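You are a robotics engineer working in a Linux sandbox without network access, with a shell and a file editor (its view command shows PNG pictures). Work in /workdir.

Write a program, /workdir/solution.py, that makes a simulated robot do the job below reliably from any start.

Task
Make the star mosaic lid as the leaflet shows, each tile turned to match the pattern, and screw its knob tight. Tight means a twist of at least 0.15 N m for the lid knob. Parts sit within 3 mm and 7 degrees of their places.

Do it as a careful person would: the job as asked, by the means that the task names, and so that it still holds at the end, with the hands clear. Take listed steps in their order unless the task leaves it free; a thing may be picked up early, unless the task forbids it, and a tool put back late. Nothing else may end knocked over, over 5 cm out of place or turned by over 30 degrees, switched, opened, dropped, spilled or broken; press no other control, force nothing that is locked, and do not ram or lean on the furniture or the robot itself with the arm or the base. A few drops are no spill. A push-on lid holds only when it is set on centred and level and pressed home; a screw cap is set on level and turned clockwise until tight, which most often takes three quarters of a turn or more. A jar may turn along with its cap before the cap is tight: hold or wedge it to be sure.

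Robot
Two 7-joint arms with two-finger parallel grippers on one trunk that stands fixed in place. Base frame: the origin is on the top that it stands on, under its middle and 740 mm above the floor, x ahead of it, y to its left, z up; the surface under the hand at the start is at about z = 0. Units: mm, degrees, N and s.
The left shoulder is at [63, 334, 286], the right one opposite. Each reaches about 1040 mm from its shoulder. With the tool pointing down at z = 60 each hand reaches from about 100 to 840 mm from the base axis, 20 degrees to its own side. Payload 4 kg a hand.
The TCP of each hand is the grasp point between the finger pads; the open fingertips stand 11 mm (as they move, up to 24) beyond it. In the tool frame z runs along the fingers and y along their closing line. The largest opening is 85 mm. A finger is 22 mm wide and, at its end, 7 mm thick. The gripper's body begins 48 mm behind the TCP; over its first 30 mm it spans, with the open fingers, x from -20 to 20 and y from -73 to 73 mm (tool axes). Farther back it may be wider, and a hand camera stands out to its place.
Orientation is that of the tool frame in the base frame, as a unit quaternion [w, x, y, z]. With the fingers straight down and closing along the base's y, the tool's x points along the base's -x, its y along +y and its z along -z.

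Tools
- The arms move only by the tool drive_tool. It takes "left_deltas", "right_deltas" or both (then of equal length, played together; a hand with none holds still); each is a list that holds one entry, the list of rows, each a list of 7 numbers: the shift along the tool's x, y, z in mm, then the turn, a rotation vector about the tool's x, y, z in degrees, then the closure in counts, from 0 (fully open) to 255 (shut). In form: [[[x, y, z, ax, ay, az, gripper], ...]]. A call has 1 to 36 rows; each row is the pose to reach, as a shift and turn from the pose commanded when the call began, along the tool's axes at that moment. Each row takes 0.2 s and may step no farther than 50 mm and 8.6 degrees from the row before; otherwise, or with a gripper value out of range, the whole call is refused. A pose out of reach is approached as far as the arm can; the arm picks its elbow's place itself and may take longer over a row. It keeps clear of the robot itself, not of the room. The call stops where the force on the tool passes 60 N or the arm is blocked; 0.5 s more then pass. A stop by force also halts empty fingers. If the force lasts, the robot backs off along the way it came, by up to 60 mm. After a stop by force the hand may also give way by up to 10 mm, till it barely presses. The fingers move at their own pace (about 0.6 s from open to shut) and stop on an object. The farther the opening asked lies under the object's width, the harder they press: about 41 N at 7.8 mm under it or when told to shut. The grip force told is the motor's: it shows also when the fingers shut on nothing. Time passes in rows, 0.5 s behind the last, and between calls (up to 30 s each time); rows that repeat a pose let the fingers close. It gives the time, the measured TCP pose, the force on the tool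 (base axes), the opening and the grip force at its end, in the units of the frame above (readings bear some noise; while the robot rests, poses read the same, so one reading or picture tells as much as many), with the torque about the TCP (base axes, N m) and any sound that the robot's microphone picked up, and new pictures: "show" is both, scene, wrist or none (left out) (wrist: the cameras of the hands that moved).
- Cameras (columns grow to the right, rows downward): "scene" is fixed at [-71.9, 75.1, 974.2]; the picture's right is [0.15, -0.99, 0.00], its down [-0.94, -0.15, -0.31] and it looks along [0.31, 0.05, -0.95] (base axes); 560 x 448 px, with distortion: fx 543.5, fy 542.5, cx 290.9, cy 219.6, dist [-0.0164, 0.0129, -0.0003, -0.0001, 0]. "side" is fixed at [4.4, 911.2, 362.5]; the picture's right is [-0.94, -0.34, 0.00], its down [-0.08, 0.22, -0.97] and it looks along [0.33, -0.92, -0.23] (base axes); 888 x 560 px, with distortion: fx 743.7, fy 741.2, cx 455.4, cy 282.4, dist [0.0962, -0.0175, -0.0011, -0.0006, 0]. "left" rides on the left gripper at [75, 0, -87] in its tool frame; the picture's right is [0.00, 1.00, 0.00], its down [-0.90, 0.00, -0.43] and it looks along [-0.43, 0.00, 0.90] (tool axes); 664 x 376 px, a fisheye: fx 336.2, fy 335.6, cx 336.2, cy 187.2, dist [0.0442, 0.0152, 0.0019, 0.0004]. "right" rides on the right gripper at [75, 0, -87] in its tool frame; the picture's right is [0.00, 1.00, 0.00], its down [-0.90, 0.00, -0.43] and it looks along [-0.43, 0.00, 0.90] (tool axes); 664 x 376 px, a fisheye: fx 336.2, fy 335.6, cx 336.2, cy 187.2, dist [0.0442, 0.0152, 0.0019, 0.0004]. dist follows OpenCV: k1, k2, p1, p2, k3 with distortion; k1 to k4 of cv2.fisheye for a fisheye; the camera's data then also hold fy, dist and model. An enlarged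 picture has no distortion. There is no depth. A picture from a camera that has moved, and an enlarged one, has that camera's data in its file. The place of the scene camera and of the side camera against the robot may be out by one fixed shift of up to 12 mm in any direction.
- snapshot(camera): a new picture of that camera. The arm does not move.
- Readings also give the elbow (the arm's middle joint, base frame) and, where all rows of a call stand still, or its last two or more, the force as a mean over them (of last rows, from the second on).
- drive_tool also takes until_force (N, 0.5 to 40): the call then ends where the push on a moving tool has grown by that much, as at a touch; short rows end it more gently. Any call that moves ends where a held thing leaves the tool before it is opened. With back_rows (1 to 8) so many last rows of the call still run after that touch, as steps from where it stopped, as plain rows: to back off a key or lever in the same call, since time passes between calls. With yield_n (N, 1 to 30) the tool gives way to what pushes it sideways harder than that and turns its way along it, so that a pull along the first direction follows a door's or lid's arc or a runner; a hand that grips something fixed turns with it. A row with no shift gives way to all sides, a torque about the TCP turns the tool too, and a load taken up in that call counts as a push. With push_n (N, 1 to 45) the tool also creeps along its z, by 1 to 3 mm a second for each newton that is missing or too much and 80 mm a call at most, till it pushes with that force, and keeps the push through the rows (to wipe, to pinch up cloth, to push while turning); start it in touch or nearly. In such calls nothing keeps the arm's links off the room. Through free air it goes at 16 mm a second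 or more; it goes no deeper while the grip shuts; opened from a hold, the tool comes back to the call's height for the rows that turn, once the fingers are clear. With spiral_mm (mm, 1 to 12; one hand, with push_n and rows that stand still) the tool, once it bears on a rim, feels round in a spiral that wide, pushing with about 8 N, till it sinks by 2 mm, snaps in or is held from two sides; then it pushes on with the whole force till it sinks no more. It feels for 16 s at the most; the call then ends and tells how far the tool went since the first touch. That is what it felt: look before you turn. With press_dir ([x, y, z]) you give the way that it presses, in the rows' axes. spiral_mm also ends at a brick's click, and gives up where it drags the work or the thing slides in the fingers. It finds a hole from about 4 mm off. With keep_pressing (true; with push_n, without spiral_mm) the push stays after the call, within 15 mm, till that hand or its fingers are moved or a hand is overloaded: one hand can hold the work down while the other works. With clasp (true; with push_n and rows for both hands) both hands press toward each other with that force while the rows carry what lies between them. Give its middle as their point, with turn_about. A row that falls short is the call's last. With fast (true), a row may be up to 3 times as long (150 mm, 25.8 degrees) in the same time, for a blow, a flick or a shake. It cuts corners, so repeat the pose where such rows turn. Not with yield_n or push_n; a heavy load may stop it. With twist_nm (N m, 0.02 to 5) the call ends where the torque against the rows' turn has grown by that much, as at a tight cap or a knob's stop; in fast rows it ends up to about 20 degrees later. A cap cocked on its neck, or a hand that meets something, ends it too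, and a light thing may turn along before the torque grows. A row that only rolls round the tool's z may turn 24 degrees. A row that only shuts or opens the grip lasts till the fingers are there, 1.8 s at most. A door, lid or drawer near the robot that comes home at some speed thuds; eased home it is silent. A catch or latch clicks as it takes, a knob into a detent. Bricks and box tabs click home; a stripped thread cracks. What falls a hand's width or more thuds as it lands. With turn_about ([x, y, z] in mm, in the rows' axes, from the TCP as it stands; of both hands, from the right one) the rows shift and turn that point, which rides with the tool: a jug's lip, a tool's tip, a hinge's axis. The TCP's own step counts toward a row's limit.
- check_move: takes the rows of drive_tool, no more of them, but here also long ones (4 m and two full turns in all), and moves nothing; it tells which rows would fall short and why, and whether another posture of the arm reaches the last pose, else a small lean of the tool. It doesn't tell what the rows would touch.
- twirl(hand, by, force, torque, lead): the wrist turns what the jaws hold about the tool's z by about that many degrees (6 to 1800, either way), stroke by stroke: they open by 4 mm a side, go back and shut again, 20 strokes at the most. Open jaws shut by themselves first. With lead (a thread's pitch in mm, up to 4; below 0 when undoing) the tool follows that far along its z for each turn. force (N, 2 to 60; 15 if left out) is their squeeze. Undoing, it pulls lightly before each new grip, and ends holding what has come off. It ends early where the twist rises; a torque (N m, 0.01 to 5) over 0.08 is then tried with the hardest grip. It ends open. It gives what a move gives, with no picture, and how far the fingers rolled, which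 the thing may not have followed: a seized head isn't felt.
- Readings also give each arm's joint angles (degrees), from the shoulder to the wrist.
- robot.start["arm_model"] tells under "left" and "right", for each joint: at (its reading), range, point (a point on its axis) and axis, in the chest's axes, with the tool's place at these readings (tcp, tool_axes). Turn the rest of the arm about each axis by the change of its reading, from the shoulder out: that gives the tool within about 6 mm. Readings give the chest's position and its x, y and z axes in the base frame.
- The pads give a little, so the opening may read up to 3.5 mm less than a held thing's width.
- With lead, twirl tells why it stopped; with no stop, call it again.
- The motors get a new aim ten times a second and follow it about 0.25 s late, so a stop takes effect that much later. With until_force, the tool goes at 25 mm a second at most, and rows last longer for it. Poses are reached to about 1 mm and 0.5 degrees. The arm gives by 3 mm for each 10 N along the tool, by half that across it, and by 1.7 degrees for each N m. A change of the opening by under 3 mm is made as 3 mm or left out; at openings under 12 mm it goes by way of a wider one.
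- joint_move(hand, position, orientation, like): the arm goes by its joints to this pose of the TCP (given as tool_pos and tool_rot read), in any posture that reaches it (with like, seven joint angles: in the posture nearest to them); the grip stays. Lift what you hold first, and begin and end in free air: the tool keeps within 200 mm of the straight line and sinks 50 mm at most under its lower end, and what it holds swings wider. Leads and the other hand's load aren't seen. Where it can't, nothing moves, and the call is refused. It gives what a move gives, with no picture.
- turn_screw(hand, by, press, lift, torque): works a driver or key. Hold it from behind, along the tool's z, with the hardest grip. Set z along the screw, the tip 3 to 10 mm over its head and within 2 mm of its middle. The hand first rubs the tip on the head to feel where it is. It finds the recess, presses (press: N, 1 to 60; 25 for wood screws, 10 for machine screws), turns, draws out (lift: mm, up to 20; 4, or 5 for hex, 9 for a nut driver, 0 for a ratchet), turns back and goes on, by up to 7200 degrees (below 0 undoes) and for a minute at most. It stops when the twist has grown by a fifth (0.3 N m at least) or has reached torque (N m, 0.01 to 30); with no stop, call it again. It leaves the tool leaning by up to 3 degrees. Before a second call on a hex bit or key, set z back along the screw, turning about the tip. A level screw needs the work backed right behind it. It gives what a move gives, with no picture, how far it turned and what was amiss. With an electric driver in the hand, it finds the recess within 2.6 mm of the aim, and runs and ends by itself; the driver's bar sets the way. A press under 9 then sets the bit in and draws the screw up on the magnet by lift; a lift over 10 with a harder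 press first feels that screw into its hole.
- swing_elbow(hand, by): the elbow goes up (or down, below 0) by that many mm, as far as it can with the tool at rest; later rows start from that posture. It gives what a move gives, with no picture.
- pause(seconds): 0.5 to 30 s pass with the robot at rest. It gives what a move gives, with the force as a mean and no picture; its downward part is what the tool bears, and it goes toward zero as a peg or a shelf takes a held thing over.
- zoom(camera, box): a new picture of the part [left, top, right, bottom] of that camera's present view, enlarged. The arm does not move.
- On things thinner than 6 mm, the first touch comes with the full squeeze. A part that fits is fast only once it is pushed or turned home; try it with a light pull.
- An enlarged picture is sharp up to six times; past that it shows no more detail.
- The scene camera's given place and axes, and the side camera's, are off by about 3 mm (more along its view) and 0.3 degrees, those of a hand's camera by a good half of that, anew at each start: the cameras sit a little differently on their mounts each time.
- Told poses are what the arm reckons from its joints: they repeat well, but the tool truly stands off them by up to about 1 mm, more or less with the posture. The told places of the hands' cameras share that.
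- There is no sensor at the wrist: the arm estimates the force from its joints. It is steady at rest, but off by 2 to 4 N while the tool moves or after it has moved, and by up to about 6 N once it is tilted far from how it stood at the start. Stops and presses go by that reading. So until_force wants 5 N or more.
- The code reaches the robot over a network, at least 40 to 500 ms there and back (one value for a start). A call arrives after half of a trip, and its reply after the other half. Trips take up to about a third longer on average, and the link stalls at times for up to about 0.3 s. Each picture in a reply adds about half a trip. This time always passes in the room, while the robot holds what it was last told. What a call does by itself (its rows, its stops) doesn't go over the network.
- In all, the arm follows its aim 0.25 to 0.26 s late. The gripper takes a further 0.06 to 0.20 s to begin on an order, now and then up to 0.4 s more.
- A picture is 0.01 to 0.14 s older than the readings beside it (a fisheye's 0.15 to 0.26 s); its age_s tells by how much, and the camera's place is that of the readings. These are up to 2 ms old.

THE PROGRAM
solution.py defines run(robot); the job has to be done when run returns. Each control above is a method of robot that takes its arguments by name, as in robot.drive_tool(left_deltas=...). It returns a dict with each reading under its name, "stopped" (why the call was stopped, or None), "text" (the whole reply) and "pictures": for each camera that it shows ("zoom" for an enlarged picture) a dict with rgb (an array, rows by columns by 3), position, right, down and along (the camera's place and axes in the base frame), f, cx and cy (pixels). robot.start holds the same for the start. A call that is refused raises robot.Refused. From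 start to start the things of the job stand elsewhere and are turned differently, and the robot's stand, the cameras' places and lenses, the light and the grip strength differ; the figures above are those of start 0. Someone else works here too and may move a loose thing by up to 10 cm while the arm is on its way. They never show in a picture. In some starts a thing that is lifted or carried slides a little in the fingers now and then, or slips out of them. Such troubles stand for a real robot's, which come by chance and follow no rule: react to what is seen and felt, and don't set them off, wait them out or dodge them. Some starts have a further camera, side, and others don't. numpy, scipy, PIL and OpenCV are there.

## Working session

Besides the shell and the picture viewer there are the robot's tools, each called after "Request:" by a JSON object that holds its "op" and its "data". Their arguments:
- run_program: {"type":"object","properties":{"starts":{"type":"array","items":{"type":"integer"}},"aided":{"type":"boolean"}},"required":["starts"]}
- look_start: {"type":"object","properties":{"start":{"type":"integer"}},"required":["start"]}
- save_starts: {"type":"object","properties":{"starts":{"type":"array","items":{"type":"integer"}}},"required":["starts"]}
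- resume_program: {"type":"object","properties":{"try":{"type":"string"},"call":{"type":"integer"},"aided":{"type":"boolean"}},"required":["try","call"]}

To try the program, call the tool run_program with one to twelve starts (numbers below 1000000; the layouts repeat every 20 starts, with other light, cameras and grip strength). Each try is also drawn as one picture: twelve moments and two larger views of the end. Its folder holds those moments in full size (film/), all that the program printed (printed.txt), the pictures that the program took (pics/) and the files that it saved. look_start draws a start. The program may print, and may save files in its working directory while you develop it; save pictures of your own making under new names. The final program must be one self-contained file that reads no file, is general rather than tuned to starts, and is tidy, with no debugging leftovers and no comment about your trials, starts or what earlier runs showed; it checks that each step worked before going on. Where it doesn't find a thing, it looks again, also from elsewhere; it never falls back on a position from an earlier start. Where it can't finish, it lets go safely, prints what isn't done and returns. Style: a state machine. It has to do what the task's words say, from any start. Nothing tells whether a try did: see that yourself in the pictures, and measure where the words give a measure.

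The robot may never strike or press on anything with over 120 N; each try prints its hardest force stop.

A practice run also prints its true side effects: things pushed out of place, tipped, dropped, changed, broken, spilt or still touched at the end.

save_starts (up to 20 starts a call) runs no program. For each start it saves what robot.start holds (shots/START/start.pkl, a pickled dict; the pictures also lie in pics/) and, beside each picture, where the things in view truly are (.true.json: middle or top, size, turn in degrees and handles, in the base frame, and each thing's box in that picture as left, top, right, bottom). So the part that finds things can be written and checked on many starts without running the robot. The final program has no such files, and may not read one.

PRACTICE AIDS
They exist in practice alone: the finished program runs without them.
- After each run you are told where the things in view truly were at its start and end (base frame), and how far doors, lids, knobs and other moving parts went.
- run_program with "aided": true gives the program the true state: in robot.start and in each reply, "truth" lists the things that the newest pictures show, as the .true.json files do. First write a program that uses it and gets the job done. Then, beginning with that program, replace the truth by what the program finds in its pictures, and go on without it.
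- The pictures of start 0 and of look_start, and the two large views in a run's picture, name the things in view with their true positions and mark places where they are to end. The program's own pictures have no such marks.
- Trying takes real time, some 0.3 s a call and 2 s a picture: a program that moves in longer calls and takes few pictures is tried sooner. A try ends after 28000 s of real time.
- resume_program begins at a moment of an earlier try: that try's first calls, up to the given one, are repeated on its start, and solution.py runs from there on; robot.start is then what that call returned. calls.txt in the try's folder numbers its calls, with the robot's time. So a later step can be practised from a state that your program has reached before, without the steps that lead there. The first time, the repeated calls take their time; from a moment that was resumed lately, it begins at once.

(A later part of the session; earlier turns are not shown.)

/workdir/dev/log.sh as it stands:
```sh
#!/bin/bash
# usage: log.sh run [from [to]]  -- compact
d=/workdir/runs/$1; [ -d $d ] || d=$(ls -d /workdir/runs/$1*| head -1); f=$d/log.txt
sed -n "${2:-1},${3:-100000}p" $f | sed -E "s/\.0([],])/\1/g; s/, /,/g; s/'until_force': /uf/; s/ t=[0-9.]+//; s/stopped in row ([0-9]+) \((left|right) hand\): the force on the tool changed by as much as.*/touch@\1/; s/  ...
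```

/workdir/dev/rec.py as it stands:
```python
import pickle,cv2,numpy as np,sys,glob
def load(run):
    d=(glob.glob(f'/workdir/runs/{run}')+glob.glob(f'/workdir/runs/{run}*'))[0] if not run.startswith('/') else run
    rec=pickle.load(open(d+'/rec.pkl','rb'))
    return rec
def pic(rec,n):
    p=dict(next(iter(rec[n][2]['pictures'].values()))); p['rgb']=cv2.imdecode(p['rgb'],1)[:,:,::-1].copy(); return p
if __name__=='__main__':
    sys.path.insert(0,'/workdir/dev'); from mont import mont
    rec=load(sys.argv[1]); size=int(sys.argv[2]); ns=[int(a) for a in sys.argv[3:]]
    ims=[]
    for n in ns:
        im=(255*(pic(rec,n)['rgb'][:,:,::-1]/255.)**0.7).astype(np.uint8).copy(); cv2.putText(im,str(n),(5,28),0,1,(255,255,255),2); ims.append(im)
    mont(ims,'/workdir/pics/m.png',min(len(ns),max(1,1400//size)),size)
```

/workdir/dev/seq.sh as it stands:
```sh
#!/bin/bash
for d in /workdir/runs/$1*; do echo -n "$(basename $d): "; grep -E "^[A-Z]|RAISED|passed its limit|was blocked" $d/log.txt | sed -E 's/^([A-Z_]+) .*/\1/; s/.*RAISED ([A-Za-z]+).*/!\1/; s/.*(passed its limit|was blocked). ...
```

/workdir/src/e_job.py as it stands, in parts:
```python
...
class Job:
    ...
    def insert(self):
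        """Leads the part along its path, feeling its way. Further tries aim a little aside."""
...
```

Request:
{"op": "run_program", "data": {"starts": [21,27,28,29,30,31,32,34,37,38,53,48]}}

```text
start 21: the program ran to its end; ended at 1020 s after 511 calls; force stops 0; side effects: none; picture: runs/024_start21/film.png
truly, at the start (base frame, mm): frame bar middle [217.0, 230.0, 44.0], turned -90.0 degrees; frame bar middle [275.0, 230.0, 44.0], turned -90.0 degrees; frame bar middle [333.0, 230.0, 44.0], turned -90.0 degrees; frame bar middle [391.0, 230.0, 44.0], turned -90.0 degrees; centre tile middle [282.0, -168.0, 34.0], turned -90.0 degrees; point tile middle [212.0, -100.0, 34.0], turned 0.0 degrees; point tile middle [212.0, -236.0, 34.0], turned -90.0 degrees; point tile middle [282.0, -236.0, 34.0], turned -180.0 degrees; point tile middle [352.0, -168.0, 34.0], turned -90.0 degrees; corner tile middle [212.0, -168.0, 34.0], turned 90.0 degrees; corner tile middle [282.0, -100.0, 34.0], turned 0.0 degrees; corner tile middle [352.0, -100.0, 34.0], turned -90.0 degrees; corner tile middle [352.0, -236.0, 34.0], turned 0.0 degrees; wooden collar middle [407.0, 60.0, 32.0], turned -90.0 degrees; lid knob middle [407.0, -10.0, 36.0], turned -90.0 degrees; mosaic lid leaflet middle [592.0, 66.0, 133.0], turned -92.0 degrees
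truly, at the end (base frame, mm): frame bar middle [219.0, 19.0, 47.0], turned -90.0 degrees; frame bar middle [325.0, 32.0, 47.0], turned -90.0 degrees; frame bar middle [279.0, -28.0, 47.0], turned 180.0 degrees; frame bar middle [265.0, 78.0, 47.0], turned 0.0 degrees; centre tile middle [272.0, 25.0, 46.0], turned -91.0 degrees; point tile middle [272.0, -5.0, 46.0], turned 179.0 degrees; point tile middle [273.0, 56.0, 46.0], turned -1.0 degrees; point tile middle [242.0, 26.0, 46.0], turned 89.0 degrees; point tile middle [303.0, 25.0, 46.0], turned -91.0 degrees; corner tile middle [242.0, -5.0, 46.0], turned 179.0 degrees; corner tile middle [243.0, 56.0, 46.0], turned 89.0 degrees; corner tile middle [302.0, -5.0, 46.0], turned -91.0 degrees; corner tile middle [303.0, 55.0, 46.0], turned -1.0 degrees; wooden collar middle [272.0, 25.0, 58.0], turned -91.0 degrees; lid knob middle [272.0, 25.0, 72.0], turned -103.0 degrees; white tray middle [177.0, -785.0, 15.0], turned -90.0 degrees
calls 511 real 1079 {}

start 27: the program ran to its end; ended at 1859 s after 877 calls; force stops 0; side effects: none; picture: runs/024_start27/film.png
truly, at the start (base frame, mm): frame bar middle [217.0, 230.0, 44.0], turned -90.0 degrees; frame bar middle [275.0, 230.0, 44.0], turned -90.0 degrees; frame bar middle [333.0, 230.0, 44.0], turned -90.0 degrees; frame bar middle [391.0, 230.0, 44.0], turned -90.0 degrees; centre tile middle [282.0, -168.0, 34.0], turned -90.0 degrees; point tile middle [212.0, -100.0, 34.0], turned 0.0 degrees; point tile middle [212.0, -236.0, 34.0], turned -90.0 degrees; point tile middle [282.0, -236.0, 34.0], turned -180.0 degrees; point tile middle [352.0, -168.0, 34.0], turned -90.0 degrees; corner tile middle [212.0, -168.0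, 34.0], turned 90.0 degrees; corner tile middle [282.0, -100.0, 34.0], turned 0.0 degrees; corner tile middle [352.0, -100.0, 34.0], turned -90.0 degrees; corner tile middle [352.0, -236.0, 34.0], turned 0.0 degrees; wooden collar middle [407.0, 60.0, 32.0], turned -90.0 degrees; lid knob middle [407.0, -10.0, 36.0], turned -90.0 degrees; mosaic lid leaflet middle [583.0, 25.0, 133.0], turned -89.0 degrees
truly, at the end (base frame, mm): frame bar middle [219.0, 19.0, 47.0], turned -91.0 degrees; frame bar middle [266.0, 78.0, 47.0], turned -1.0 degrees; frame bar middle [279.0, -28.0, 47.0], turned 0.0 degrees; frame bar middle [325.0, 31.0, 47.0], turned -91.0 degrees; centre tile middle [272.0, 25.0, 46.0], turned -91.0 degrees; point tile middle [271.0, -5.0, 46.0], turned 179.0 degrees; point tile middle [241.0, 25.0, 46.0], turned 89.0 degrees; point tile middle [272.0, 55.0, 46.0], turned -1.0 degrees; point tile middle [302.0, 24.0, 46.0], turned -90.0 degrees; corner tile middle [302.0, -6.0, 46.0], turned -90.0 degrees; corner tile middle [302.0, 55.0, 46.0], turned -1.0 degrees; corner tile middle [242.0, 56.0, 46.0], turned 89.0 degrees; corner tile middle [241.0, -5.0, 46.0], turned 179.0 degrees; wooden collar middle [272.0, 26.0, 58.0], turned -92.0 degrees; lid knob middle [272.0, 25.0, 72.0], turned -104.0 degrees; white tray middle [177.0, -785.0, 15.0], turned -90.0 degrees
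calls 877 real 1748 {}

start 28: the program ran to its end; ended at 1235 s after 507 calls; force stops 0; side effects: none; picture: runs/024_start28/film.png
truly, at the start (base frame, mm): frame bar middle [217.0, 230.0, 44.0], turned -90.0 degrees; frame bar middle [275.0, 230.0, 44.0], turned -90.0 degrees; frame bar middle [333.0, 230.0, 44.0], turned -90.0 degrees; frame bar middle [391.0, 230.0, 44.0], turned -90.0 degrees; centre tile middle [282.0, -168.0, 34.0], turned -90.0 degrees; point tile middle [212.0, -100.0, 34.0], turned 0.0 degrees; point tile middle [212.0, -236.0, 34.0], turned -90.0 degrees; point tile middle [282.0, -236.0, 34.0], turned -180.0 degrees; point tile middle [352.0, -168.0, 34.0], turned -90.0 degrees; corner tile middle [212.0, -168.0, 34.0], turned 90.0 degrees; corner tile middle [282.0, -100.0, 34.0], turned 0.0 degrees; corner tile middle [352.0, -100.0, 34.0], turned -90.0 degrees; corner tile middle [352.0, -236.0, 34.0], turned 0.0 degrees; wooden collar middle [407.0, 60.0, 32.0], turned -90.0 degrees; lid knob middle [407.0, -10.0, 36.0], turned -90.0 degrees; mosaic lid leaflet middle [591.0, 14.0, 133.0], turned -92.0 degrees
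truly, at the end (base frame, mm): frame bar middle [219.0, 18.0, 47.0], turned -89.0 degrees; frame bar middle [324.0, 33.0, 47.0], turned -89.0 degrees; frame bar middle [279.0, -27.0, 47.0], turned -179.0 degrees; frame bar middle [264.0, 78.0, 47.0], turned 1.0 degrees; centre tile middle [272.0, 25.0, 46.0], turned -90.0 degrees; point tile middle [302.0, 26.0, 46.0], turned -89.0 degrees; point tile middle [241.0, 25.0, 46.0], turned 90.0 degrees; point tile middle [272.0, -5.0, 46.0], turned -179.0 degrees; point tile middle [271.0, 56.0, 46.0], turned 1.0 degrees; corner tile middle [242.0, -5.0, 46.0], turned -179.0 degrees; corner tile middle [302.0, 56.0, 46.0], turned 1.0 degrees; corner tile middle [302.0, -5.0, 46.0], turned -89.0 degrees; corner tile middle [241.0, 55.0, 46.0], turned 90.0 degrees; wooden collar middle [272.0, 25.0, 58.0], turned -90.0 degrees; lid knob middle [272.0, 25.0, 72.0], turned -100.0 degrees; white tray middle [177.0, -785.0, 15.0], turned -90.0 degrees
calls 507 real 1316 {}

start 29: the program ran to its end; ended at 1403 s after 474 calls; force stops 0; side effects: none; picture: runs/024_start29/film.png
truly, at the start (base frame, mm): frame bar middle [217.0, 180.0, 44.0], turned -90.0 degrees; frame bar middle [275.0, 180.0, 44.0], turned -90.0 degrees; frame bar middle [333.0, 180.0, 44.0], turned -90.0 degrees; frame bar middle [391.0, 180.0, 44.0], turned -90.0 degrees; centre tile middle [282.0, -218.0, 34.0], turned -90.0 degrees; point tile middle [212.0, -150.0, 34.0], turned 0.0 degrees; point tile middle [212.0, -286.0, 34.0], turned -90.0 degrees; point tile middle [282.0, -286.0, 34.0], turned -180.0 degrees; point tile middle [352.0, -218.0, 34.0], turned -90.0 degrees; corner tile middle [212.0,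 -218.0, 34.0], turned 90.0 degrees; corner tile middle [282.0, -150.0, 34.0], turned 0.0 degrees; corner tile middle [352.0, -150.0, 34.0], turned -90.0 degrees; corner tile middle [352.0, -286.0, 34.0], turned 0.0 degrees; wooden collar middle [407.0, 10.0, 32.0], turned -90.0 degrees; lid knob middle [407.0, -60.0, 36.0], turned -90.0 degrees; mosaic lid leaflet middle [585.0, -39.0, 133.0], turned -91.0 degrees
truly, at the end (base frame, mm): frame bar middle [220.0, -31.0, 47.0], turned -91.0 degrees; frame bar middle [279.0, -78.0, 47.0], turned -1.0 degrees; frame bar middle [266.0, 28.0, 47.0], turned 179.0 degrees; frame bar middle [325.0, -18.0, 47.0], turned -91.0 degrees; centre tile middle [272.0, -25.0, 46.0], turned -91.0 degrees; point tile middle [242.0, -25.0, 46.0], turned 89.0 degrees; point tile middle [273.0, 5.0, 46.0], turned -1.0 degrees; point tile middle [303.0, -25.0, 46.0], turned -91.0 degrees; point tile middle [272.0, -55.0, 46.0], turned 179.0 degrees; corner tile middle [242.0, 5.0, 46.0], turned 89.0 degrees; corner tile middle [302.0, -56.0, 46.0], turned -90.0 degrees; corner tile middle [303.0, 5.0, 46.0], turned -1.0 degrees; corner tile middle [242.0, -55.0, 46.0], turned 179.0 degrees; wooden collar middle [272.0, -25.0, 58.0], turned -91.0 degrees; lid knob middle [272.0, -25.0, 72.0], turned -104.0 degrees
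calls 474 real 1612 {}

start 30: the program ran to its end; ended at 1076 s after 489 calls; force stops 0; side effects: none; picture: runs/024_start30/film.png
truly, at the start (base frame, mm): frame bar middle [217.0, 280.0, 44.0], turned -90.0 degrees; frame bar middle [275.0, 280.0, 44.0], turned -90.0 degrees; frame bar middle [333.0, 280.0, 44.0], turned -90.0 degrees; frame bar middle [391.0, 280.0, 44.0], turned -90.0 degrees; centre tile middle [282.0, -118.0, 34.0], turned -90.0 degrees; point tile middle [212.0, -50.0, 34.0], turned 0.0 degrees; point tile middle [212.0, -186.0, 34.0], turned -90.0 degrees; point tile middle [282.0, -186.0, 34.0], turned 180.0 degrees; point tile middle [352.0, -118.0, 34.0], turned -90.0 degrees; corner tile middle [212.0, -118.0, 34.0], turned 90.0 degrees; corner tile middle [282.0, -50.0, 34.0], turned 0.0 degrees; corner tile middle [352.0, -50.0, 34.0], turned -90.0 degrees; corner tile middle [352.0, -186.0, 34.0], turned 0.0 degrees; wooden collar middle [407.0, 110.0, 32.0], turned -90.0 degrees; lid knob middle [407.0, 40.0, 36.0], turned -90.0 degrees; mosaic lid leaflet middle [600.0, 131.0, 133.0], turned -90.0 degrees
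truly, at the end (base frame, mm): frame bar middle [219.0, 68.0, 47.0], turned -90.0 degrees; frame bar middle [279.0, 23.0, 47.0], turned 0.0 degrees; frame bar middle [325.0, 82.0, 47.0], turned -90.0 degrees; frame bar middle [265.0, 128.0, 47.0], turned 0.0 degrees; centre tile middle [271.0, 75.0, 46.0], turned -90.0 degrees; point tile middle [272.0, 105.0, 46.0], turned 0.0 degrees; point tile middle [241.0, 75.0, 46.0], turned 90.0 degrees; point tile middle [272.0, 45.0, 46.0], turned -180.0 degrees; point tile middle [303.0, 75.0, 46.0], turned -90.0 degrees; corner tile middle [302.0, 45.0, 46.0], turned -90.0 degrees; corner tile middle [302.0, 105.0, 46.0], turned 0.0 degrees; corner tile middle [242.0, 45.0, 46.0], turned -180.0 degrees; corner tile middle [241.0, 105.0, 46.0], turned 91.0 degrees; wooden collar middle [272.0, 74.0, 58.0], turned -91.0 degrees; lid knob middle [272.0, 75.0, 72.0], turned -104.0 degrees; white tray middle [177.0, -735.0, 15.0], turned -90.0 degrees
calls 489 real 1148 {}

start 31: the program ran to its end; ended at 1165 s after 551 calls; force stops 0; side effects: none; picture: runs/024_start31/film.png
truly, at the start (base frame, mm): frame bar middle [217.0, 230.0, 44.0], turned -90.0 degrees; frame bar middle [275.0, 230.0, 44.0], turned -90.0 degrees; frame bar middle [333.0, 230.0, 44.0], turned -90.0 degrees; frame bar middle [391.0, 230.0, 44.0], turned -90.0 degrees; centre tile middle [282.0, -168.0, 34.0], turned -90.0 degrees; point tile middle [212.0, -100.0, 34.0], turned 0.0 degrees; point tile middle [212.0, -236.0, 34.0], turned -90.0 degrees; point tile middle [282.0, -236.0, 34.0], turned 180.0 degrees; point tile middle [352.0, -168.0, 34.0], turned -90.0 degrees; corner tile middle [212.0, -168.0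, 34.0], turned 90.0 degrees; corner tile middle [282.0, -100.0, 34.0], turned 0.0 degrees; corner tile middle [352.0, -100.0, 34.0], turned -90.0 degrees; corner tile middle [352.0, -236.0, 34.0], turned 0.0 degrees; wooden collar middle [407.0, 60.0, 32.0], turned -90.0 degrees; lid knob middle [407.0, -10.0, 36.0], turned -90.0 degrees; mosaic lid leaflet middle [592.0, 49.0, 133.0], turned -93.0 degrees
truly, at the end (base frame, mm): frame bar middle [220.0, 18.0, 47.0], turned -90.0 degrees; frame bar middle [325.0, 32.0, 47.0], turned -90.0 degrees; frame bar middle [265.0, 78.0, 47.0], turned 0.0 degrees; frame bar middle [280.0, -28.0, 47.0], turned -180.0 degrees; centre tile middle [272.0, 25.0, 46.0], turned -89.0 degrees; point tile middle [303.0, 26.0, 46.0], turned -90.0 degrees; point tile middle [242.0, 25.0, 46.0], turned 90.0 degrees; point tile middle [273.0, -5.0, 46.0], turned -179.0 degrees; point tile middle [272.0, 56.0, 46.0], turned 1.0 degrees; corner tile middle [242.0, 55.0, 46.0], turned 91.0 degrees; corner tile middle [302.0, 56.0, 46.0], turned 0.0 degrees; corner tile middle [242.0, -5.0, 46.0], turned -180.0 degrees; corner tile middle [303.0, -5.0, 46.0], turned -90.0 degrees; wooden collar middle [272.0, 25.0, 58.0], turned -90.0 degrees; lid knob middle [272.0, 25.0, 72.0], turned -99.0 degrees; white tray middle [177.0, -785.0, 15.0], turned -90.0 degrees
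calls 551 real 1263 {}

start 32: the program ran to its end; ended at 1182 s after 572 calls; force stops 0; side effects: none; picture: runs/024_start32/film.png
truly, at the start (base frame, mm): frame bar middle [267.0, 280.0, 44.0], turned -90.0 degrees; frame bar middle [325.0, 280.0, 44.0], turned -90.0 degrees; frame bar middle [383.0, 280.0, 44.0], turned -90.0 degrees; frame bar middle [441.0, 280.0, 44.0], turned -90.0 degrees; centre tile middle [332.0, -118.0, 34.0], turned -90.0 degrees; point tile middle [262.0, -50.0, 34.0], turned 0.0 degrees; point tile middle [262.0, -186.0, 34.0], turned -90.0 degrees; point tile middle [332.0, -186.0, 34.0], turned 180.0 degrees; point tile middle [402.0, -118.0, 34.0], turned -90.0 degrees; corner tile middle [262.0, -118.0, 34.0], turned 90.0 degrees; corner tile middle [332.0, -50.0, 34.0], turned 0.0 degrees; corner tile middle [402.0, -50.0, 34.0], turned -90.0 degrees; corner tile middle [402.0, -186.0, 34.0], turned 0.0 degrees; wooden collar middle [457.0, 110.0, 32.0], turned -90.0 degrees; lid knob middle [457.0, 40.0, 36.0], turned -90.0 degrees; lid blank middle [322.0, 75.0, 50.0], turned -90.0 degrees
truly, at the end (base frame, mm): frame bar middle [270.0, 67.0, 47.0], turned -89.0 degrees; frame bar middle [314.0, 128.0, 47.0], turned 1.0 degrees; frame bar middle [330.0, 22.0, 47.0], turned 1.0 degrees; frame bar middle [375.0, 83.0, 47.0], turned -89.0 degrees; centre tile middle [322.0, 75.0, 46.0], turned -89.0 degrees; point tile middle [323.0, 45.0, 46.0], turned -179.0 degrees; point tile middle [292.0, 75.0, 46.0], turned 91.0 degrees; point tile middle [322.0, 106.0, 46.0], turned 1.0 degrees; point tile middle [353.0, 75.0, 46.0], turned -89.0 degrees; corner tile middle [293.0, 45.0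, 46.0], turned -179.0 degrees; corner tile middle [352.0, 106.0, 46.0], turned 1.0 degrees; corner tile middle [292.0, 105.0, 46.0], turned 91.0 degrees; corner tile middle [353.0, 45.0, 46.0], turned -89.0 degrees; wooden collar middle [322.0, 75.0, 58.0], turned -90.0 degrees; lid knob middle [322.0, 75.0, 72.0], turned -106.0 degrees; white tray middle [227.0, -735.0, 15.0], turned -90.0 degrees
calls 572 real 1278 {}

start 34: the program ran to its end; ended at 1186 s after 572 calls; force stops 0; side effects: none; picture: runs/024_start34/film.png
truly, at the start (base frame, mm): frame bar middle [217.0, 230.0, 44.0], turned -90.0 degrees; frame bar middle [275.0, 230.0, 44.0], turned -90.0 degrees; frame bar middle [333.0, 230.0, 44.0], turned -90.0 degrees; frame bar middle [391.0, 230.0, 44.0], turned -90.0 degrees; centre tile middle [282.0, -168.0, 34.0], turned -90.0 degrees; point tile middle [212.0, -100.0, 34.0], turned 0.0 degrees; point tile middle [212.0, -236.0, 34.0], turned -90.0 degrees; point tile middle [282.0, -236.0, 34.0], turned -180.0 degrees; point tile middle [352.0, -168.0, 34.0], turned -90.0 degrees; corner tile middle [212.0, -168.0, 34.0], turned 90.0 degrees; corner tile middle [282.0, -100.0, 34.0], turned 0.0 degrees; corner tile middle [352.0, -100.0, 34.0], turned -90.0 degrees; corner tile middle [352.0, -236.0, 34.0], turned 0.0 degrees; wooden collar middle [407.0, 60.0, 32.0], turned -90.0 degrees; lid knob middle [407.0, -10.0, 36.0], turned -90.0 degrees; mosaic lid leaflet middle [587.0, 49.0, 133.0], turned -92.0 degrees
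truly, at the end (base frame, mm): frame bar middle [220.0, 18.0, 47.0], turned 90.0 degrees; frame bar middle [279.0, -28.0, 47.0], turned 0.0 degrees; frame bar middle [325.0, 32.0, 47.0], turned -90.0 degrees; frame bar middle [265.0, 78.0, 47.0], turned 0.0 degrees; centre tile middle [272.0, 25.0, 46.0], turned -91.0 degrees; point tile middle [272.0, -5.0, 46.0], turned 180.0 degrees; point tile middle [242.0, 25.0, 46.0], turned 90.0 degrees; point tile middle [272.0, 56.0, 46.0], turned 0.0 degrees; point tile middle [303.0, 25.0, 46.0], turned -90.0 degrees; corner tile middle [242.0, 56.0, 46.0], turned 90.0 degrees; corner tile middle [302.0, 56.0, 46.0], turned 0.0 degrees; corner tile middle [242.0, -5.0, 46.0], turned 180.0 degrees; corner tile middle [303.0, -5.0, 46.0], turned -90.0 degrees; wooden collar middle [272.0, 25.0, 58.0], turned -91.0 degrees; lid knob middle [272.0, 25.0, 72.0], turned -104.0 degrees; white tray middle [177.0, -785.0, 15.0], turned -90.0 degrees
calls 571 real 1249 {}

start 37: the program ran to its end; ended at 2218 s after 902 calls; force stops 1, the hardest at 60 N; side effects: none; picture: runs/024_start37/film.png
truly, at the start (base frame, mm): frame bar middle [217.0, 230.0, 44.0], turned -90.0 degrees; frame bar middle [275.0, 230.0, 44.0], turned -90.0 degrees; frame bar middle [333.0, 230.0, 44.0], turned -90.0 degrees; frame bar middle [391.0, 230.0, 44.0], turned -90.0 degrees; centre tile middle [282.0, -168.0, 34.0], turned -90.0 degrees; point tile middle [212.0, -100.0, 34.0], turned 0.0 degrees; point tile middle [212.0, -236.0, 34.0], turned -90.0 degrees; point tile middle [282.0, -236.0, 34.0], turned -180.0 degrees; point tile middle [352.0, -168.0, 34.0], turned -90.0 degrees; corner tile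 middle [212.0, -168.0, 34.0], turned 90.0 degrees; corner tile middle [282.0, -100.0, 34.0], turned 0.0 degrees; corner tile middle [352.0, -100.0, 34.0], turned -90.0 degrees; corner tile middle [352.0, -236.0, 34.0], turned 0.0 degrees; wooden collar middle [407.0, 60.0, 32.0], turned -90.0 degrees; lid knob middle [407.0, -10.0, 36.0], turned -90.0 degrees; mosaic lid leaflet middle [587.0, 25.0, 133.0], turned -90.0 degrees
truly, at the end (base frame, mm): frame bar middle [306.0, -143.0, 48.0], turned -3.0 degrees; frame bar middle [249.0, -94.0, 52.0], turned 87.0 degrees; frame bar middle [354.0, -86.0, 53.0], turned -93.0 degrees; frame bar middle [298.0, -37.0, 57.0], turned -3.0 degrees; centre tile middle [302.0, -90.0, 51.0], turned -3.0 degrees; point tile middle [300.0, -120.0, 49.0], turned 178.0 degrees; point tile middle [332.0, -91.0, 51.0], turned -93.0 degrees; point tile middle [271.0, -89.0, 51.0], turned 87.0 degrees; point tile middle [304.0, -59.0, 54.0], turned -4.0 degrees; corner tile middle [334.0, -61.0, 54.0], turned -3.0 degrees; corner tile middle [270.0, -119.0, 49.0], turned 177.0 degrees; corner tile middle [273.0, -57.0, 54.0], turned 87.0 degrees; corner tile middle [330.0, -121.0, 49.0], turned -93.0 degrees; wooden collar middle [302.0, -90.0, 63.0], turned -4.0 degrees; lid knob middle [302.0, -92.0, 77.0], turned -16.0 degrees; white tray middle [177.0, -785.0, 15.0], turned -90.0 degrees
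Backing off: stopped in row 1 (right hand): the force on the tool passed its limit at 60 N (the readings are from after the stop); the commanded pose is now the measured one
Giving up: picking up failed for the knob
Not done: knob
calls 902 real 2326 {}

start 38: the program ran to its end; ended at 966 s after 476 calls; force stops 0; side effects: none; picture: runs/024_start38/film.png
truly, at the start (base frame, mm): frame bar middle [267.0, 180.0, 44.0], turned -90.0 degrees; frame bar middle [325.0, 180.0, 44.0], turned -90.0 degrees; frame bar middle [383.0, 180.0, 44.0], turned -90.0 degrees; frame bar middle [441.0, 180.0, 44.0], turned -90.0 degrees; centre tile middle [332.0, -218.0, 34.0], turned -90.0 degrees; point tile middle [262.0, -150.0, 34.0], turned 0.0 degrees; point tile middle [262.0, -286.0, 34.0], turned -90.0 degrees; point tile middle [332.0, -286.0, 34.0], turned -180.0 degrees; point tile middle [402.0, -218.0, 34.0], turned -90.0 degrees; corner tile middle [262.0, -218.0, 34.0], turned 90.0 degrees; corner tile middle [332.0, -150.0, 34.0], turned 0.0 degrees; corner tile middle [402.0, -150.0, 34.0], turned -90.0 degrees; corner tile middle [402.0, -286.0, 34.0], turned 0.0 degrees; wooden collar middle [457.0, 10.0, 32.0], turned -90.0 degrees; lid knob middle [457.0, -60.0, 36.0], turned -90.0 degrees; lid blank middle [322.0, -25.0, 50.0], turned -90.0 degrees
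truly, at the end (base frame, mm): frame bar middle [270.0, -33.0, 47.0], turned -89.0 degrees; frame bar middle [314.0, 28.0, 47.0], turned 1.0 degrees; frame bar middle [330.0, -78.0, 47.0], turned 1.0 degrees; frame bar middle [375.0, -17.0, 47.0], turned -89.0 degrees; centre tile middle [322.0, -25.0, 46.0], turned -90.0 degrees; point tile middle [292.0, -25.0, 46.0], turned 90.0 degrees; point tile middle [323.0, -55.0, 46.0], turned -180.0 degrees; point tile middle [352.0, -25.0, 46.0], turned -90.0 degrees; point tile middle [322.0, 6.0, 46.0], turned 1.0 degrees; corner tile middle [353.0, -55.0, 46.0], turned -89.0 degrees; corner tile middle [352.0, 6.0, 46.0], turned 1.0 degrees; corner tile middle [292.0, 5.0, 46.0], turned 91.0 degrees; corner tile middle [292.0, -55.0, 46.0], turned -179.0 degrees; wooden collar middle [323.0, -25.0, 58.0], turned -90.0 degrees; lid knob middle [322.0, -25.0, 72.0], turned -99.0 degrees
calls 476 real 1065 {}

start 53: the program ran to its end; ended at 1104 s after 475 calls; force stops 0; side effects: none; picture: runs/024_start53/film.png
truly, at the start (base frame, mm): frame bar middle [217.0, 230.0, 44.0], turned -90.0 degrees; frame bar middle [275.0, 230.0, 44.0], turned -90.0 degrees; frame bar middle [333.0, 230.0, 44.0], turned -90.0 degrees; frame bar middle [391.0, 230.0, 44.0], turned -90.0 degrees; centre tile middle [282.0, -168.0, 34.0], turned -90.0 degrees; point tile middle [212.0, -100.0, 34.0], turned 0.0 degrees; point tile middle [212.0, -236.0, 34.0], turned -90.0 degrees; point tile middle [282.0, -236.0, 34.0], turned -180.0 degrees; point tile middle [352.0, -168.0, 34.0], turned -90.0 degrees; corner tile middle [212.0, -168.0, 34.0], turned 90.0 degrees; corner tile middle [282.0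, -100.0, 34.0], turned 0.0 degrees; corner tile middle [352.0, -100.0, 34.0], turned -90.0 degrees; corner tile middle [352.0, -236.0, 34.0], turned 0.0 degrees; wooden collar middle [407.0, 60.0, 32.0], turned -90.0 degrees; lid knob middle [407.0, -10.0, 36.0], turned -90.0 degrees; lid blank middle [272.0, 25.0, 50.0], turned -90.0 degrees
truly, at the end (base frame, mm): frame bar middle [220.0, 17.0, 47.0], turned -89.0 degrees; frame bar middle [280.0, -28.0, 47.0], turned -179.0 degrees; frame bar middle [324.0, 33.0, 47.0], turned -89.0 degrees; frame bar middle [264.0, 78.0, 47.0], turned 1.0 degrees; centre tile middle [272.0, 25.0, 46.0], turned -90.0 degrees; point tile middle [272.0, -5.0, 46.0], turned -180.0 degrees; point tile middle [242.0, 25.0, 46.0], turned 90.0 degrees; point tile middle [272.0, 56.0, 46.0], turned 0.0 degrees; point tile middle [302.0, 26.0, 46.0], turned -89.0 degrees; corner tile middle [242.0, 55.0, 46.0], turned 90.0 degrees; corner tile middle [303.0, -4.0, 46.0], turned -90.0 degrees; corner tile middle [302.0, 56.0, 46.0], turned 0.0 degrees; corner tile middle [242.0, -5.0, 46.0], turned -180.0 degrees; wooden collar middle [272.0, 25.0, 58.0], turned -90.0 degrees; lid knob middle [272.0, 25.0, 72.0], turned -97.0 degrees; white tray middle [177.0, -785.0, 15.0], turned -90.0 degrees
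calls 475 real 1142 {}

start 48: the program ran to its end; ended at 960 s after 476 calls; force stops 0; side effects: none; picture: runs/024_start48/film.png
truly, at the start (base frame, mm): frame bar middle [217.0, 230.0, 44.0], turned -90.0 degrees; frame bar middle [275.0, 230.0, 44.0], turned -90.0 degrees; frame bar middle [333.0, 230.0, 44.0], turned -90.0 degrees; frame bar middle [391.0, 230.0, 44.0], turned -90.0 degrees; centre tile middle [282.0, -168.0, 34.0], turned -90.0 degrees; point tile middle [212.0, -100.0, 34.0], turned 0.0 degrees; point tile middle [212.0, -236.0, 34.0], turned -90.0 degrees; point tile middle [282.0, -236.0, 34.0], turned 180.0 degrees; point tile middle [352.0, -168.0, 34.0], turned -90.0 degrees; corner tile middle [212.0, -168.0, 34.0], turned 90.0 degrees; corner tile middle [282.0, -100.0, 34.0], turned 0.0 degrees; corner tile middle [352.0, -100.0, 34.0], turned -90.0 degrees; corner tile middle [352.0, -236.0, 34.0], turned 0.0 degrees; wooden collar middle [407.0, 60.0, 32.0], turned -90.0 degrees; lid knob middle [407.0, -10.0, 36.0], turned -90.0 degrees; mosaic lid leaflet middle [591.0, 14.0, 133.0], turned -92.0 degrees
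truly, at the end (base frame, mm): frame bar middle [220.0, 18.0, 47.0], turned 91.0 degrees; frame bar middle [264.0, 78.0, 47.0], turned -179.0 degrees; frame bar middle [280.0, -28.0, 47.0], turned 1.0 degrees; frame bar middle [324.0, 33.0, 47.0], turned -89.0 degrees; centre tile middle [272.0, 25.0, 46.0], turned -90.0 degrees; point tile middle [242.0, 25.0, 46.0], turned 90.0 degrees; point tile middle [273.0, -5.0, 46.0], turned -179.0 degrees; point tile middle [272.0, 56.0, 46.0], turned 1.0 degrees; point tile middle [302.0, 26.0, 46.0], turned -89.0 degrees; corner tile middle [242.0, 55.0, 46.0], turned 91.0 degrees; corner tile middle [302.0, 56.0, 46.0], turned 1.0 degrees; corner tile middle [303.0, -4.0, 46.0], turned -89.0 degrees; corner tile middle [242.0, -5.0, 46.0], turned -180.0 degrees; wooden collar middle [272.0, 26.0, 58.0], turned -89.0 degrees; lid knob middle [272.0, 25.0, 72.0], turned -104.0 degrees; white tray middle [177.0, -785.0, 15.0], turned -90.0 degrees
calls 476 real 1081 {}
```

```bash
cd /workdir; W=1200 dev/seq.sh 024
```

```text
024_start21: ......... !slip LOCATE ......FINISH 

024_start27: ....SEEK GRASP SURVEY SEEK GRASP RESCUE SET_DOWN LOCATE . !slip LOCATE LOCATE RESCUE SET_DOWN LOCATE RESCUE SET_DOWN LOCATE ..... !slip LOCATE RESCUE SET_DOWN LOCATE !slip LOCATE LOCATE NUDGE CHECK LOCATE NUDGE CHECK LOCATE ....FINISH 

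024_start28: .......... !slip LOCATE .....FINISH 

024_start29: ...............FINISH 

024_start30: ...............FINISH 

024_start31: ...... !slip LOCATE ... !slip LOCATE ......FINISH 

024_start32: .... !slip LOCATE RESCUE SET_DOWN LOCATE ..SEEK GRASP SURVEY .........FINISH 

024_start34: ...... !slip LOCATE ..... !slip LOCATE LOCATE RESCUE HAND_OVER ....FINISH 

024_start37: .............SEEK GRASP SURVEY ..LOCATE RESCUE SET_DOWN LOCATE RESCUE !FORCE !Obstructed BACK_OFF SURVEY SEEK SURVEY SEEK SURVEY LOCATE RESCUE LOCATE RESCUE LOCATE RESCUE DRAG_FREE LOCATE RESCUE LOCATE RESCUE LOCATE RESCUE DRAG_FREE LOCATE RESCUE LOCATE RESCUE LOCATE RESCUE !GiveUp FINISH 

024_start38: ..SEEK .............FINISH 

024_start48: ...............FINISH 

024_start53: ...............FINISH 
```

```bash
cd /workdir; n=$(grep -n "^SEEK knob" runs/024_start37/log.txt | head -1 | cut -d: -f1); W=330 dev/log.sh 024_start37 $n $((n+48)) | sed -E 's/ j=\[[^]]*\]//; s/like=\[[^]]*\]//'
```

```text
SEEK knob
 #477 l n=2 d=[-0.4,-0.1,-51.9,0,-0,0,0] -> p=[273,25.8,176.3] F=[-2.1,2.5,0] w=85.0
 #478 l JOINT -> p=[408.7,-10.9,174.5]  
 #479 l n=3 d=[0.3,0.1,60.5,0.2,-0,0,0] -> p=[408.3,-11.4,114.1] F=[-1.6,2.2,-1.3] w=85.0
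 #480 l n=2 d=[0,0,0,0,0,0,129] -> p=[408.1,-11.2,114.1] F=[-1.6,1.8,-1.3] w=42.0
 #482 zoom left
 search ['knob'] 0.92@[134,-36,0]
 fit knob n=9 lid:[134.42 -34.94 -11.42 0.04 0. -0.05] vs guess:[ 0.33 0.58 0.59 0.04 -0. -0. ] e=0.97 c=0.91
GRASP knob
 #483 l n=1 d=[-1.9,0.8,15.4,-0.2,0.1,-0,129] -> p=[407.1,-9.6,99.2] F=[-2.4,0.6,-0.3] w=42.0
 #484 l n=16 d=[-0.4,-0.4,46,0,0,0,129] {uf9.0} -> p=[407.6,-8.9,52.8] F=[-1.1,2.4,-1.8] w=42.0
 #485 l n=2 d=[0,0,0,0,0,0,255] -> p=[407.6,-8.9,53.1] F=[-1.1,2.5,-1.7] w=25.5
BRING knob
 #486 l n=4 d=[0,0.1,-52,0,0,0,255] -> p=[407.7,-9,105.3] F=[-2.7,2.7,-1.2] w=25.5
 #487 l n=6 d=[-34.9,134.8,0.6,0.2,-0,-0.1,255] -> p=[273.1,26.1,105.1] F=[-2.1,1.1,0.7] w=25.5
 #489 zoom left
 fit knob n=63 lid:[ 0.61 1.04 39.7 1.22 0.12 -0.05] vs guess:[ 0.08 0.76 0.1 1.22 -0.05 -0. ] e=0.75 c=0.94
 lid moved [0.01 0.03 0. 0. 0. 0.02] e=0.83
INSERT knob
 #490 l n=3 d=[0.2,0.6,4.6,0,0,0,255] {uf9.0} -> p=[272.2,25.3,100.3] F=[-1.4,1.9,1] w=25.5
 #491 l n=2 d=[-0.5,-0.6,0.2,0.1,-0,-0.1,255] -> p=[273.1,25.8,99.7] F=[-1.6,1,1.7] w=25.5
 #492 l n=11 d=[-0,0.1,10.7,-0,0,0,255] {uf9.0} -> p=[273,25.5,96.2] F=[-2.1,1.9,1.5] w=25.5 STOP touch@9
 #493 l n=4 d=[0,0,0,0,0,0,255] {'push_n': 9,'spiral_mm': 2,'press_dir': [0,0.005657663353076714,0.9999839952946132]} -> p=[272,26.6,90.5] F=[-1,0.7,11.5] w=25.5
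 TEXT left joints allow a turn about the tool's z of: [210,-280] | the left tool went since the first touch: [-1,1.5,-5.8]
 KEYS {'the left tool went since the first touch': [-1,1.5,-5.8]}
SCREW knob
 #494 twirl {'hand': 'left','by': 640,'force': 20,'torque': 0.25,'lead': 1.0} -> clock: 966.1 | left_tool_pos: [272.5,25.4,87.7] | left_tool_rot: [-0.003,0.088,0.996,0.006] | left_wrist_force: [-0.8,0.9,0.6] | left_mean force: [-0.84,0.92,0.62] | left_moment: [-0.1,-0.03,0.02] | left_gripper_width: 38.5 | left_finger_force: 0.1 
 KEYS {'fingers rolled': 640,'strokes': 5}
 #495 l n=2 d=[0,0,0,0,0,0,141] -> p=[272.5,25.4,87.7] F=[-0.8,0.9,0.6] w=38.5
 #496 l n=2 d=[-0.2,0.5,-1.1,-0,-0,0,141] -> p=[272.2,25.6,89] F=[-0.8,1,0.6] w=38.5
 #497 l n=2 d=[-0.5,0.4,-0.1,-0.1,0.1,0,141] -> p=[272.2,25.7,88.9] F=[-0.9,1,0.6] w=38.5
 #498 twirl {'hand': 'left','by': 640,'force': 20,'torque': 0.25,'lead': 1.0} -> clock: 1026.7 | left_tool_pos: [272.4,25.7,87.2] | left_tool_rot: [0.003,-0.568,0.823,0.011] | left_wrist_force: [-1.9,3.5,-0.1] | left_mean force: [-1.86,3.56,-0.16] | left_moment: [-0.56,-0.13,0.01] | left_gripper_width: 38.5 | left_finger_force: 
 KEYS {'fingers rolled': 640,'strokes': 6}
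 #499 l n=2 d=[-0.4,-0.3,-1.5,-0,0,0,141] -> p=[272.6,25.5,88.3] F=[-1.8,2.9,-0.5] w=38.5
 #500 twirl {'hand': 'left','by': 640,'force': 20,'torque': 0.25,'lead': 1.0} -> clock: 1068.0 | left_tool_pos: [271.7,24.8,89.3] | left_tool_rot: [0,-0.279,0.96,0.003] | left_wrist_force: [-1.1,1.4,-0.8] | left_mean force: [-1.01,1.39,-0.85] | left_moment: [-0.05,-0.13,-0.11] | left_gripper_width: 39.2 | left_finger_force: 0.1 
 KEYS {'fingers rolled': 234,'strokes': 5}
 #501 l n=2 d=[-1.3,0.3,0.2,-0,-0,-0,141] -> p=[272.8,26.1,89.1] F=[-1.4,1,0] w=39.2
 #502 twirl {'hand': 'left','by': 640,'force': 20,'torque': 0.25,'lead': 1.0} -> clock: 1109.0 | left_tool_pos: [272.8,25.6,89.6] | left_tool_rot: [0.001,-0.256,0.967,-0.001] | left_wrist_force: [0.1,3.6,1.5] | left_mean force: [0.05,3.56,1.49] | left_moment: [-0.47,0.1,-0.01] | left_gripper_width: 39.2 | left_finger_force: 0.1 
 KEYS {'fingers rolled': 138,'strokes': 5}
 #503 twirl {'hand': 'left','by': 640,'force': 20,'torque': 0.25,'lead': 1.0} -> clock: 1175.0 | left_tool_pos: [272.3,25.7,92.2] | left_tool_rot: [-0.001,0.593,0.805,-0.004] | left_wrist_force: [-2.3,2.5,-1.7] | left_mean force: [-2.42,2.44,-1.69] | left_moment: [-0.3,-0.24,-0.06] | left_gripper_width: 38.8 | left_finger_force:
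 KEYS {'fingers rolled': 640,'strokes': 6}
 #504 l n=3 d=[0.1,0.5,2.5,0,-0,0,141] -> p=[272.9,25.7,89.9] F=[-2.9,4,-1.4] w=38.8
 #505 twirl {'hand': 'left','by': 640,'force': 20,'torque': 0.25,'lead': 1.0} -> clock: 1248.4 | left_tool_pos: [272.2,25.6,91] | left_tool_rot: [0.001,0.73,-0.683,-0.001] | left_wrist_force: [0.2,2.7,-1.1] | left_mean force: [0.18,2.58,-1.16] | left_moment: [-0.48,0.17,0.07] | left_gripper_width: 39.2 | left_finger_force: 0.0 |
 KEYS {'fingers rolled': 340,'strokes': 8}
 #506 l n=2 d=[-0.2,-0.6,1.5,0,-0,0,141] -> p=[272.3,26.3,89.5] F=[0.1,2.2,-0.2] w=39.2
 #507 l n=2 d=[0.3,-0.5,0.3,0,-0,0,141] -> p=[272.3,26.2,89.7] F=[0,2.2,-0.3] w=39.2
 #508 twirl {'hand': 'left','by': 640,'force': 20,'torque': 0.25,'lead': 1.0} -> clock: 1321.5 | left_tool_pos: [271.6,25.3,91] | left_tool_rot: [-0.004,0.002,1,-0.001] | left_wrist_force: [-0.1,2,0.6] | left_mean force: [0.08,2.02,0.53] | left_moment: [-0.32,0.14,-0.05] | left_gripper_width: 39.5 | left_finger_force: 0.1 | left
 KEYS {'fingers rolled': 607,'strokes': 7}
 #509 l n=2 d=[-1.1,0.5,1.5,-0,0,-0,141] -> p=[272.8,25.5,90.1] F=[-0.3,1.9,0.9] w=39.5
```

```bash
cd /workdir; python3 - <<'E'
import sys; sys.path.insert(0,'dev')
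from rec import load
rec=load('024_start37')
for i,(n,kw,o) in enumerate(rec):
    if n=='twirl':
        s=kw['hand']; print(i,o['clock'],o[s+'_tool_pos'],'rolled',o['fingers rolled'],'strokes',o['strokes'],'| stop:',o['stopped'],'|',[l for l in o['text'].split('\n') if not l.startswith(('left_','right_','chest','clock','left joints','right joints','fingers','strokes'))])
E
n=$(grep -n "^CHECK knob" runs/024_start37/log.txt | head -1 | cut -d: -f1); sed -n "$n,+75p" runs/024_start37/log.txt | grep -E "^[A-Z]|fit|lid moved|hunt|opt|until|w=2" | sed -E 's/ j=\[[^]]*\]//; s/ +/ /g' | cut -c1-170; python3 dev/rec.py 024_start37 460 $(grep -A25 "^CHECK knob" runs/024_start37/log.txt | grep zoom | head -3 | sed -E 's/ *#([0-9]+).*/\1/')
```

```text
494 966.1 [272.5, 25.4, 87.7] rolled 640.0 strokes 5 | stop: None | []
498 1026.7 [272.4, 25.7, 87.2] rolled 640.0 strokes 6 | stop: None | []
500 1068.0 [271.7, 24.8, 89.3] rolled 234.0 strokes 5 | stop: the twist at the wrist rose to the torque asked for | ['stopped: the twist at the wrist rose to the torque asked for']
502 1109.0 [272.8, 25.6, 89.6] rolled 138.0 strokes 5 | stop: the twist at the wrist rose to the torque asked for | ['stopped: the twist at the wrist rose to the torque asked for']
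503 1175.0 [272.3, 25.7, 92.2] rolled 640.0 strokes 6 | stop: None | []
505 1248.4 [272.2, 25.6, 91.0] rolled 340.0 strokes 8 | stop: None | []
508 1321.5 [271.6, 25.3, 91.0] rolled 607.0 strokes 7 | stop: the twist at the wrist rose to the torque asked for | ['stopped: the twist at the wrist rose to the torque asked for']
510 1355.2 [273.3, 25.4, 90.5] rolled 211.0 strokes 4 | stop: the twist at the wrist rose to the torque asked for | ['stopped: the twist at the wrist rose to the torque asked for']
CHECK knob
 lid moved [-0.23 -0.09 0. 0. -0. -0.82] e=0.69
 fit knob n=25 lid:[ 0.09 -0.13 24.44 0.1 -0.68 0. ] vs guess:[ 0.09 -0.13 0.44 0.1 -0.68 0. ] e=1.00 c=0.95
LOCATE knob
 hunt knob about [273. 26.] mid=[270.46 25.17 70.64] x=[ 0.68 -0.67 0.28] up=[-0.4 -0.02 0.92] score=1.52 (5.2s)
RESCUE knob
 rescue options 1641 (1.3s)
 opt p=[272.19 24.29 85.75] z=[-0.11 0.06 -0.99] y=[0.07 1. 0.05] w=26 o=40 hold=[ -4.5 0. 23.03 -48.56 143.05 -13.01]
 opt p=[272.19 24.29 85.75] z=[-0.11 0.06 -0.99] y=[-0.07 -1. -0.05] w=26 o=40 hold=[ 4.5 -0. 23.03 -156.45 -53.11 41.92]
 #542 t=1421.9 l n=9 d=[-0.6, 0.4, 24.1, -0.0, -0.0, 0.0, 135.0] {'until_force': 9.0} -> p=[272.7, 23.7, 86.5] F=[-1.4, 0.7, 0.2] w=39.5
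 #545 t=1425.6 l n=2 d=[0.0, 0.0, 0.0, 0.0, 0.0, 0.0, 255.0] -> p=[271.7, 24.6, 85.4] F=[-0.4, 2.4, -0.8] w=25.9
SET_DOWN knob
 #546 t=1427.2 l n=2 d=[2.5, 1.0, -21.1, -0.0, -0.0, -0.0, 255.0] -> p=[271.2, 24.8, 107.7] F=[-1.3, 2.3, -3.1] w=25.5
 #547 t=1430.5 l n=12 d=[-28.0, -100.9, -1.3, 31.6, 19.9, -88.8, 255.0] -> p=[291.7, -77.0, 100.3] F=[-1.2, 3.7, -2.4] w=24.8
 #548 t=1432.5 l n=15 d=[-21.9, -0.0, 38.1, 0.0, 0.0, 0.0, 255.0] {'until_force': 9.0} -> p=[292.5, -78.4, 89.4] F=[-0.7, 1.3, -0.4] w=24.8 STOP stopped in row 6 (left ha
LOCATE knob
 hunt knob about [292. -85.] mid=[302.39 -80.92 43.38] x=[ 0.05 -0.91 0.42] up=[-0.58 0.32 0.75] score=1.58 (5.3s)
RESCUE knob
 rescue options 265 (1.0s)
 opt p=[299.95 -79.22 58.32] z=[ 0.16 -0.11 -0.98] y=[-0.46 -0.89 0.03] w=26 o=40 hold=[ 4.5 0. 23.03 -145.5 -71.75 38.99]
 opt p=[299.95 -79.22 58.32] z=[ 0.16 -0.11 -0.98] y=[ 0.46 0.89 -0.03] w=26 o=40 hold=[ -4.5 0. 23.03 -67.27 136.41 -18.02]
BACK_OFF knob
SURVEY knob
```

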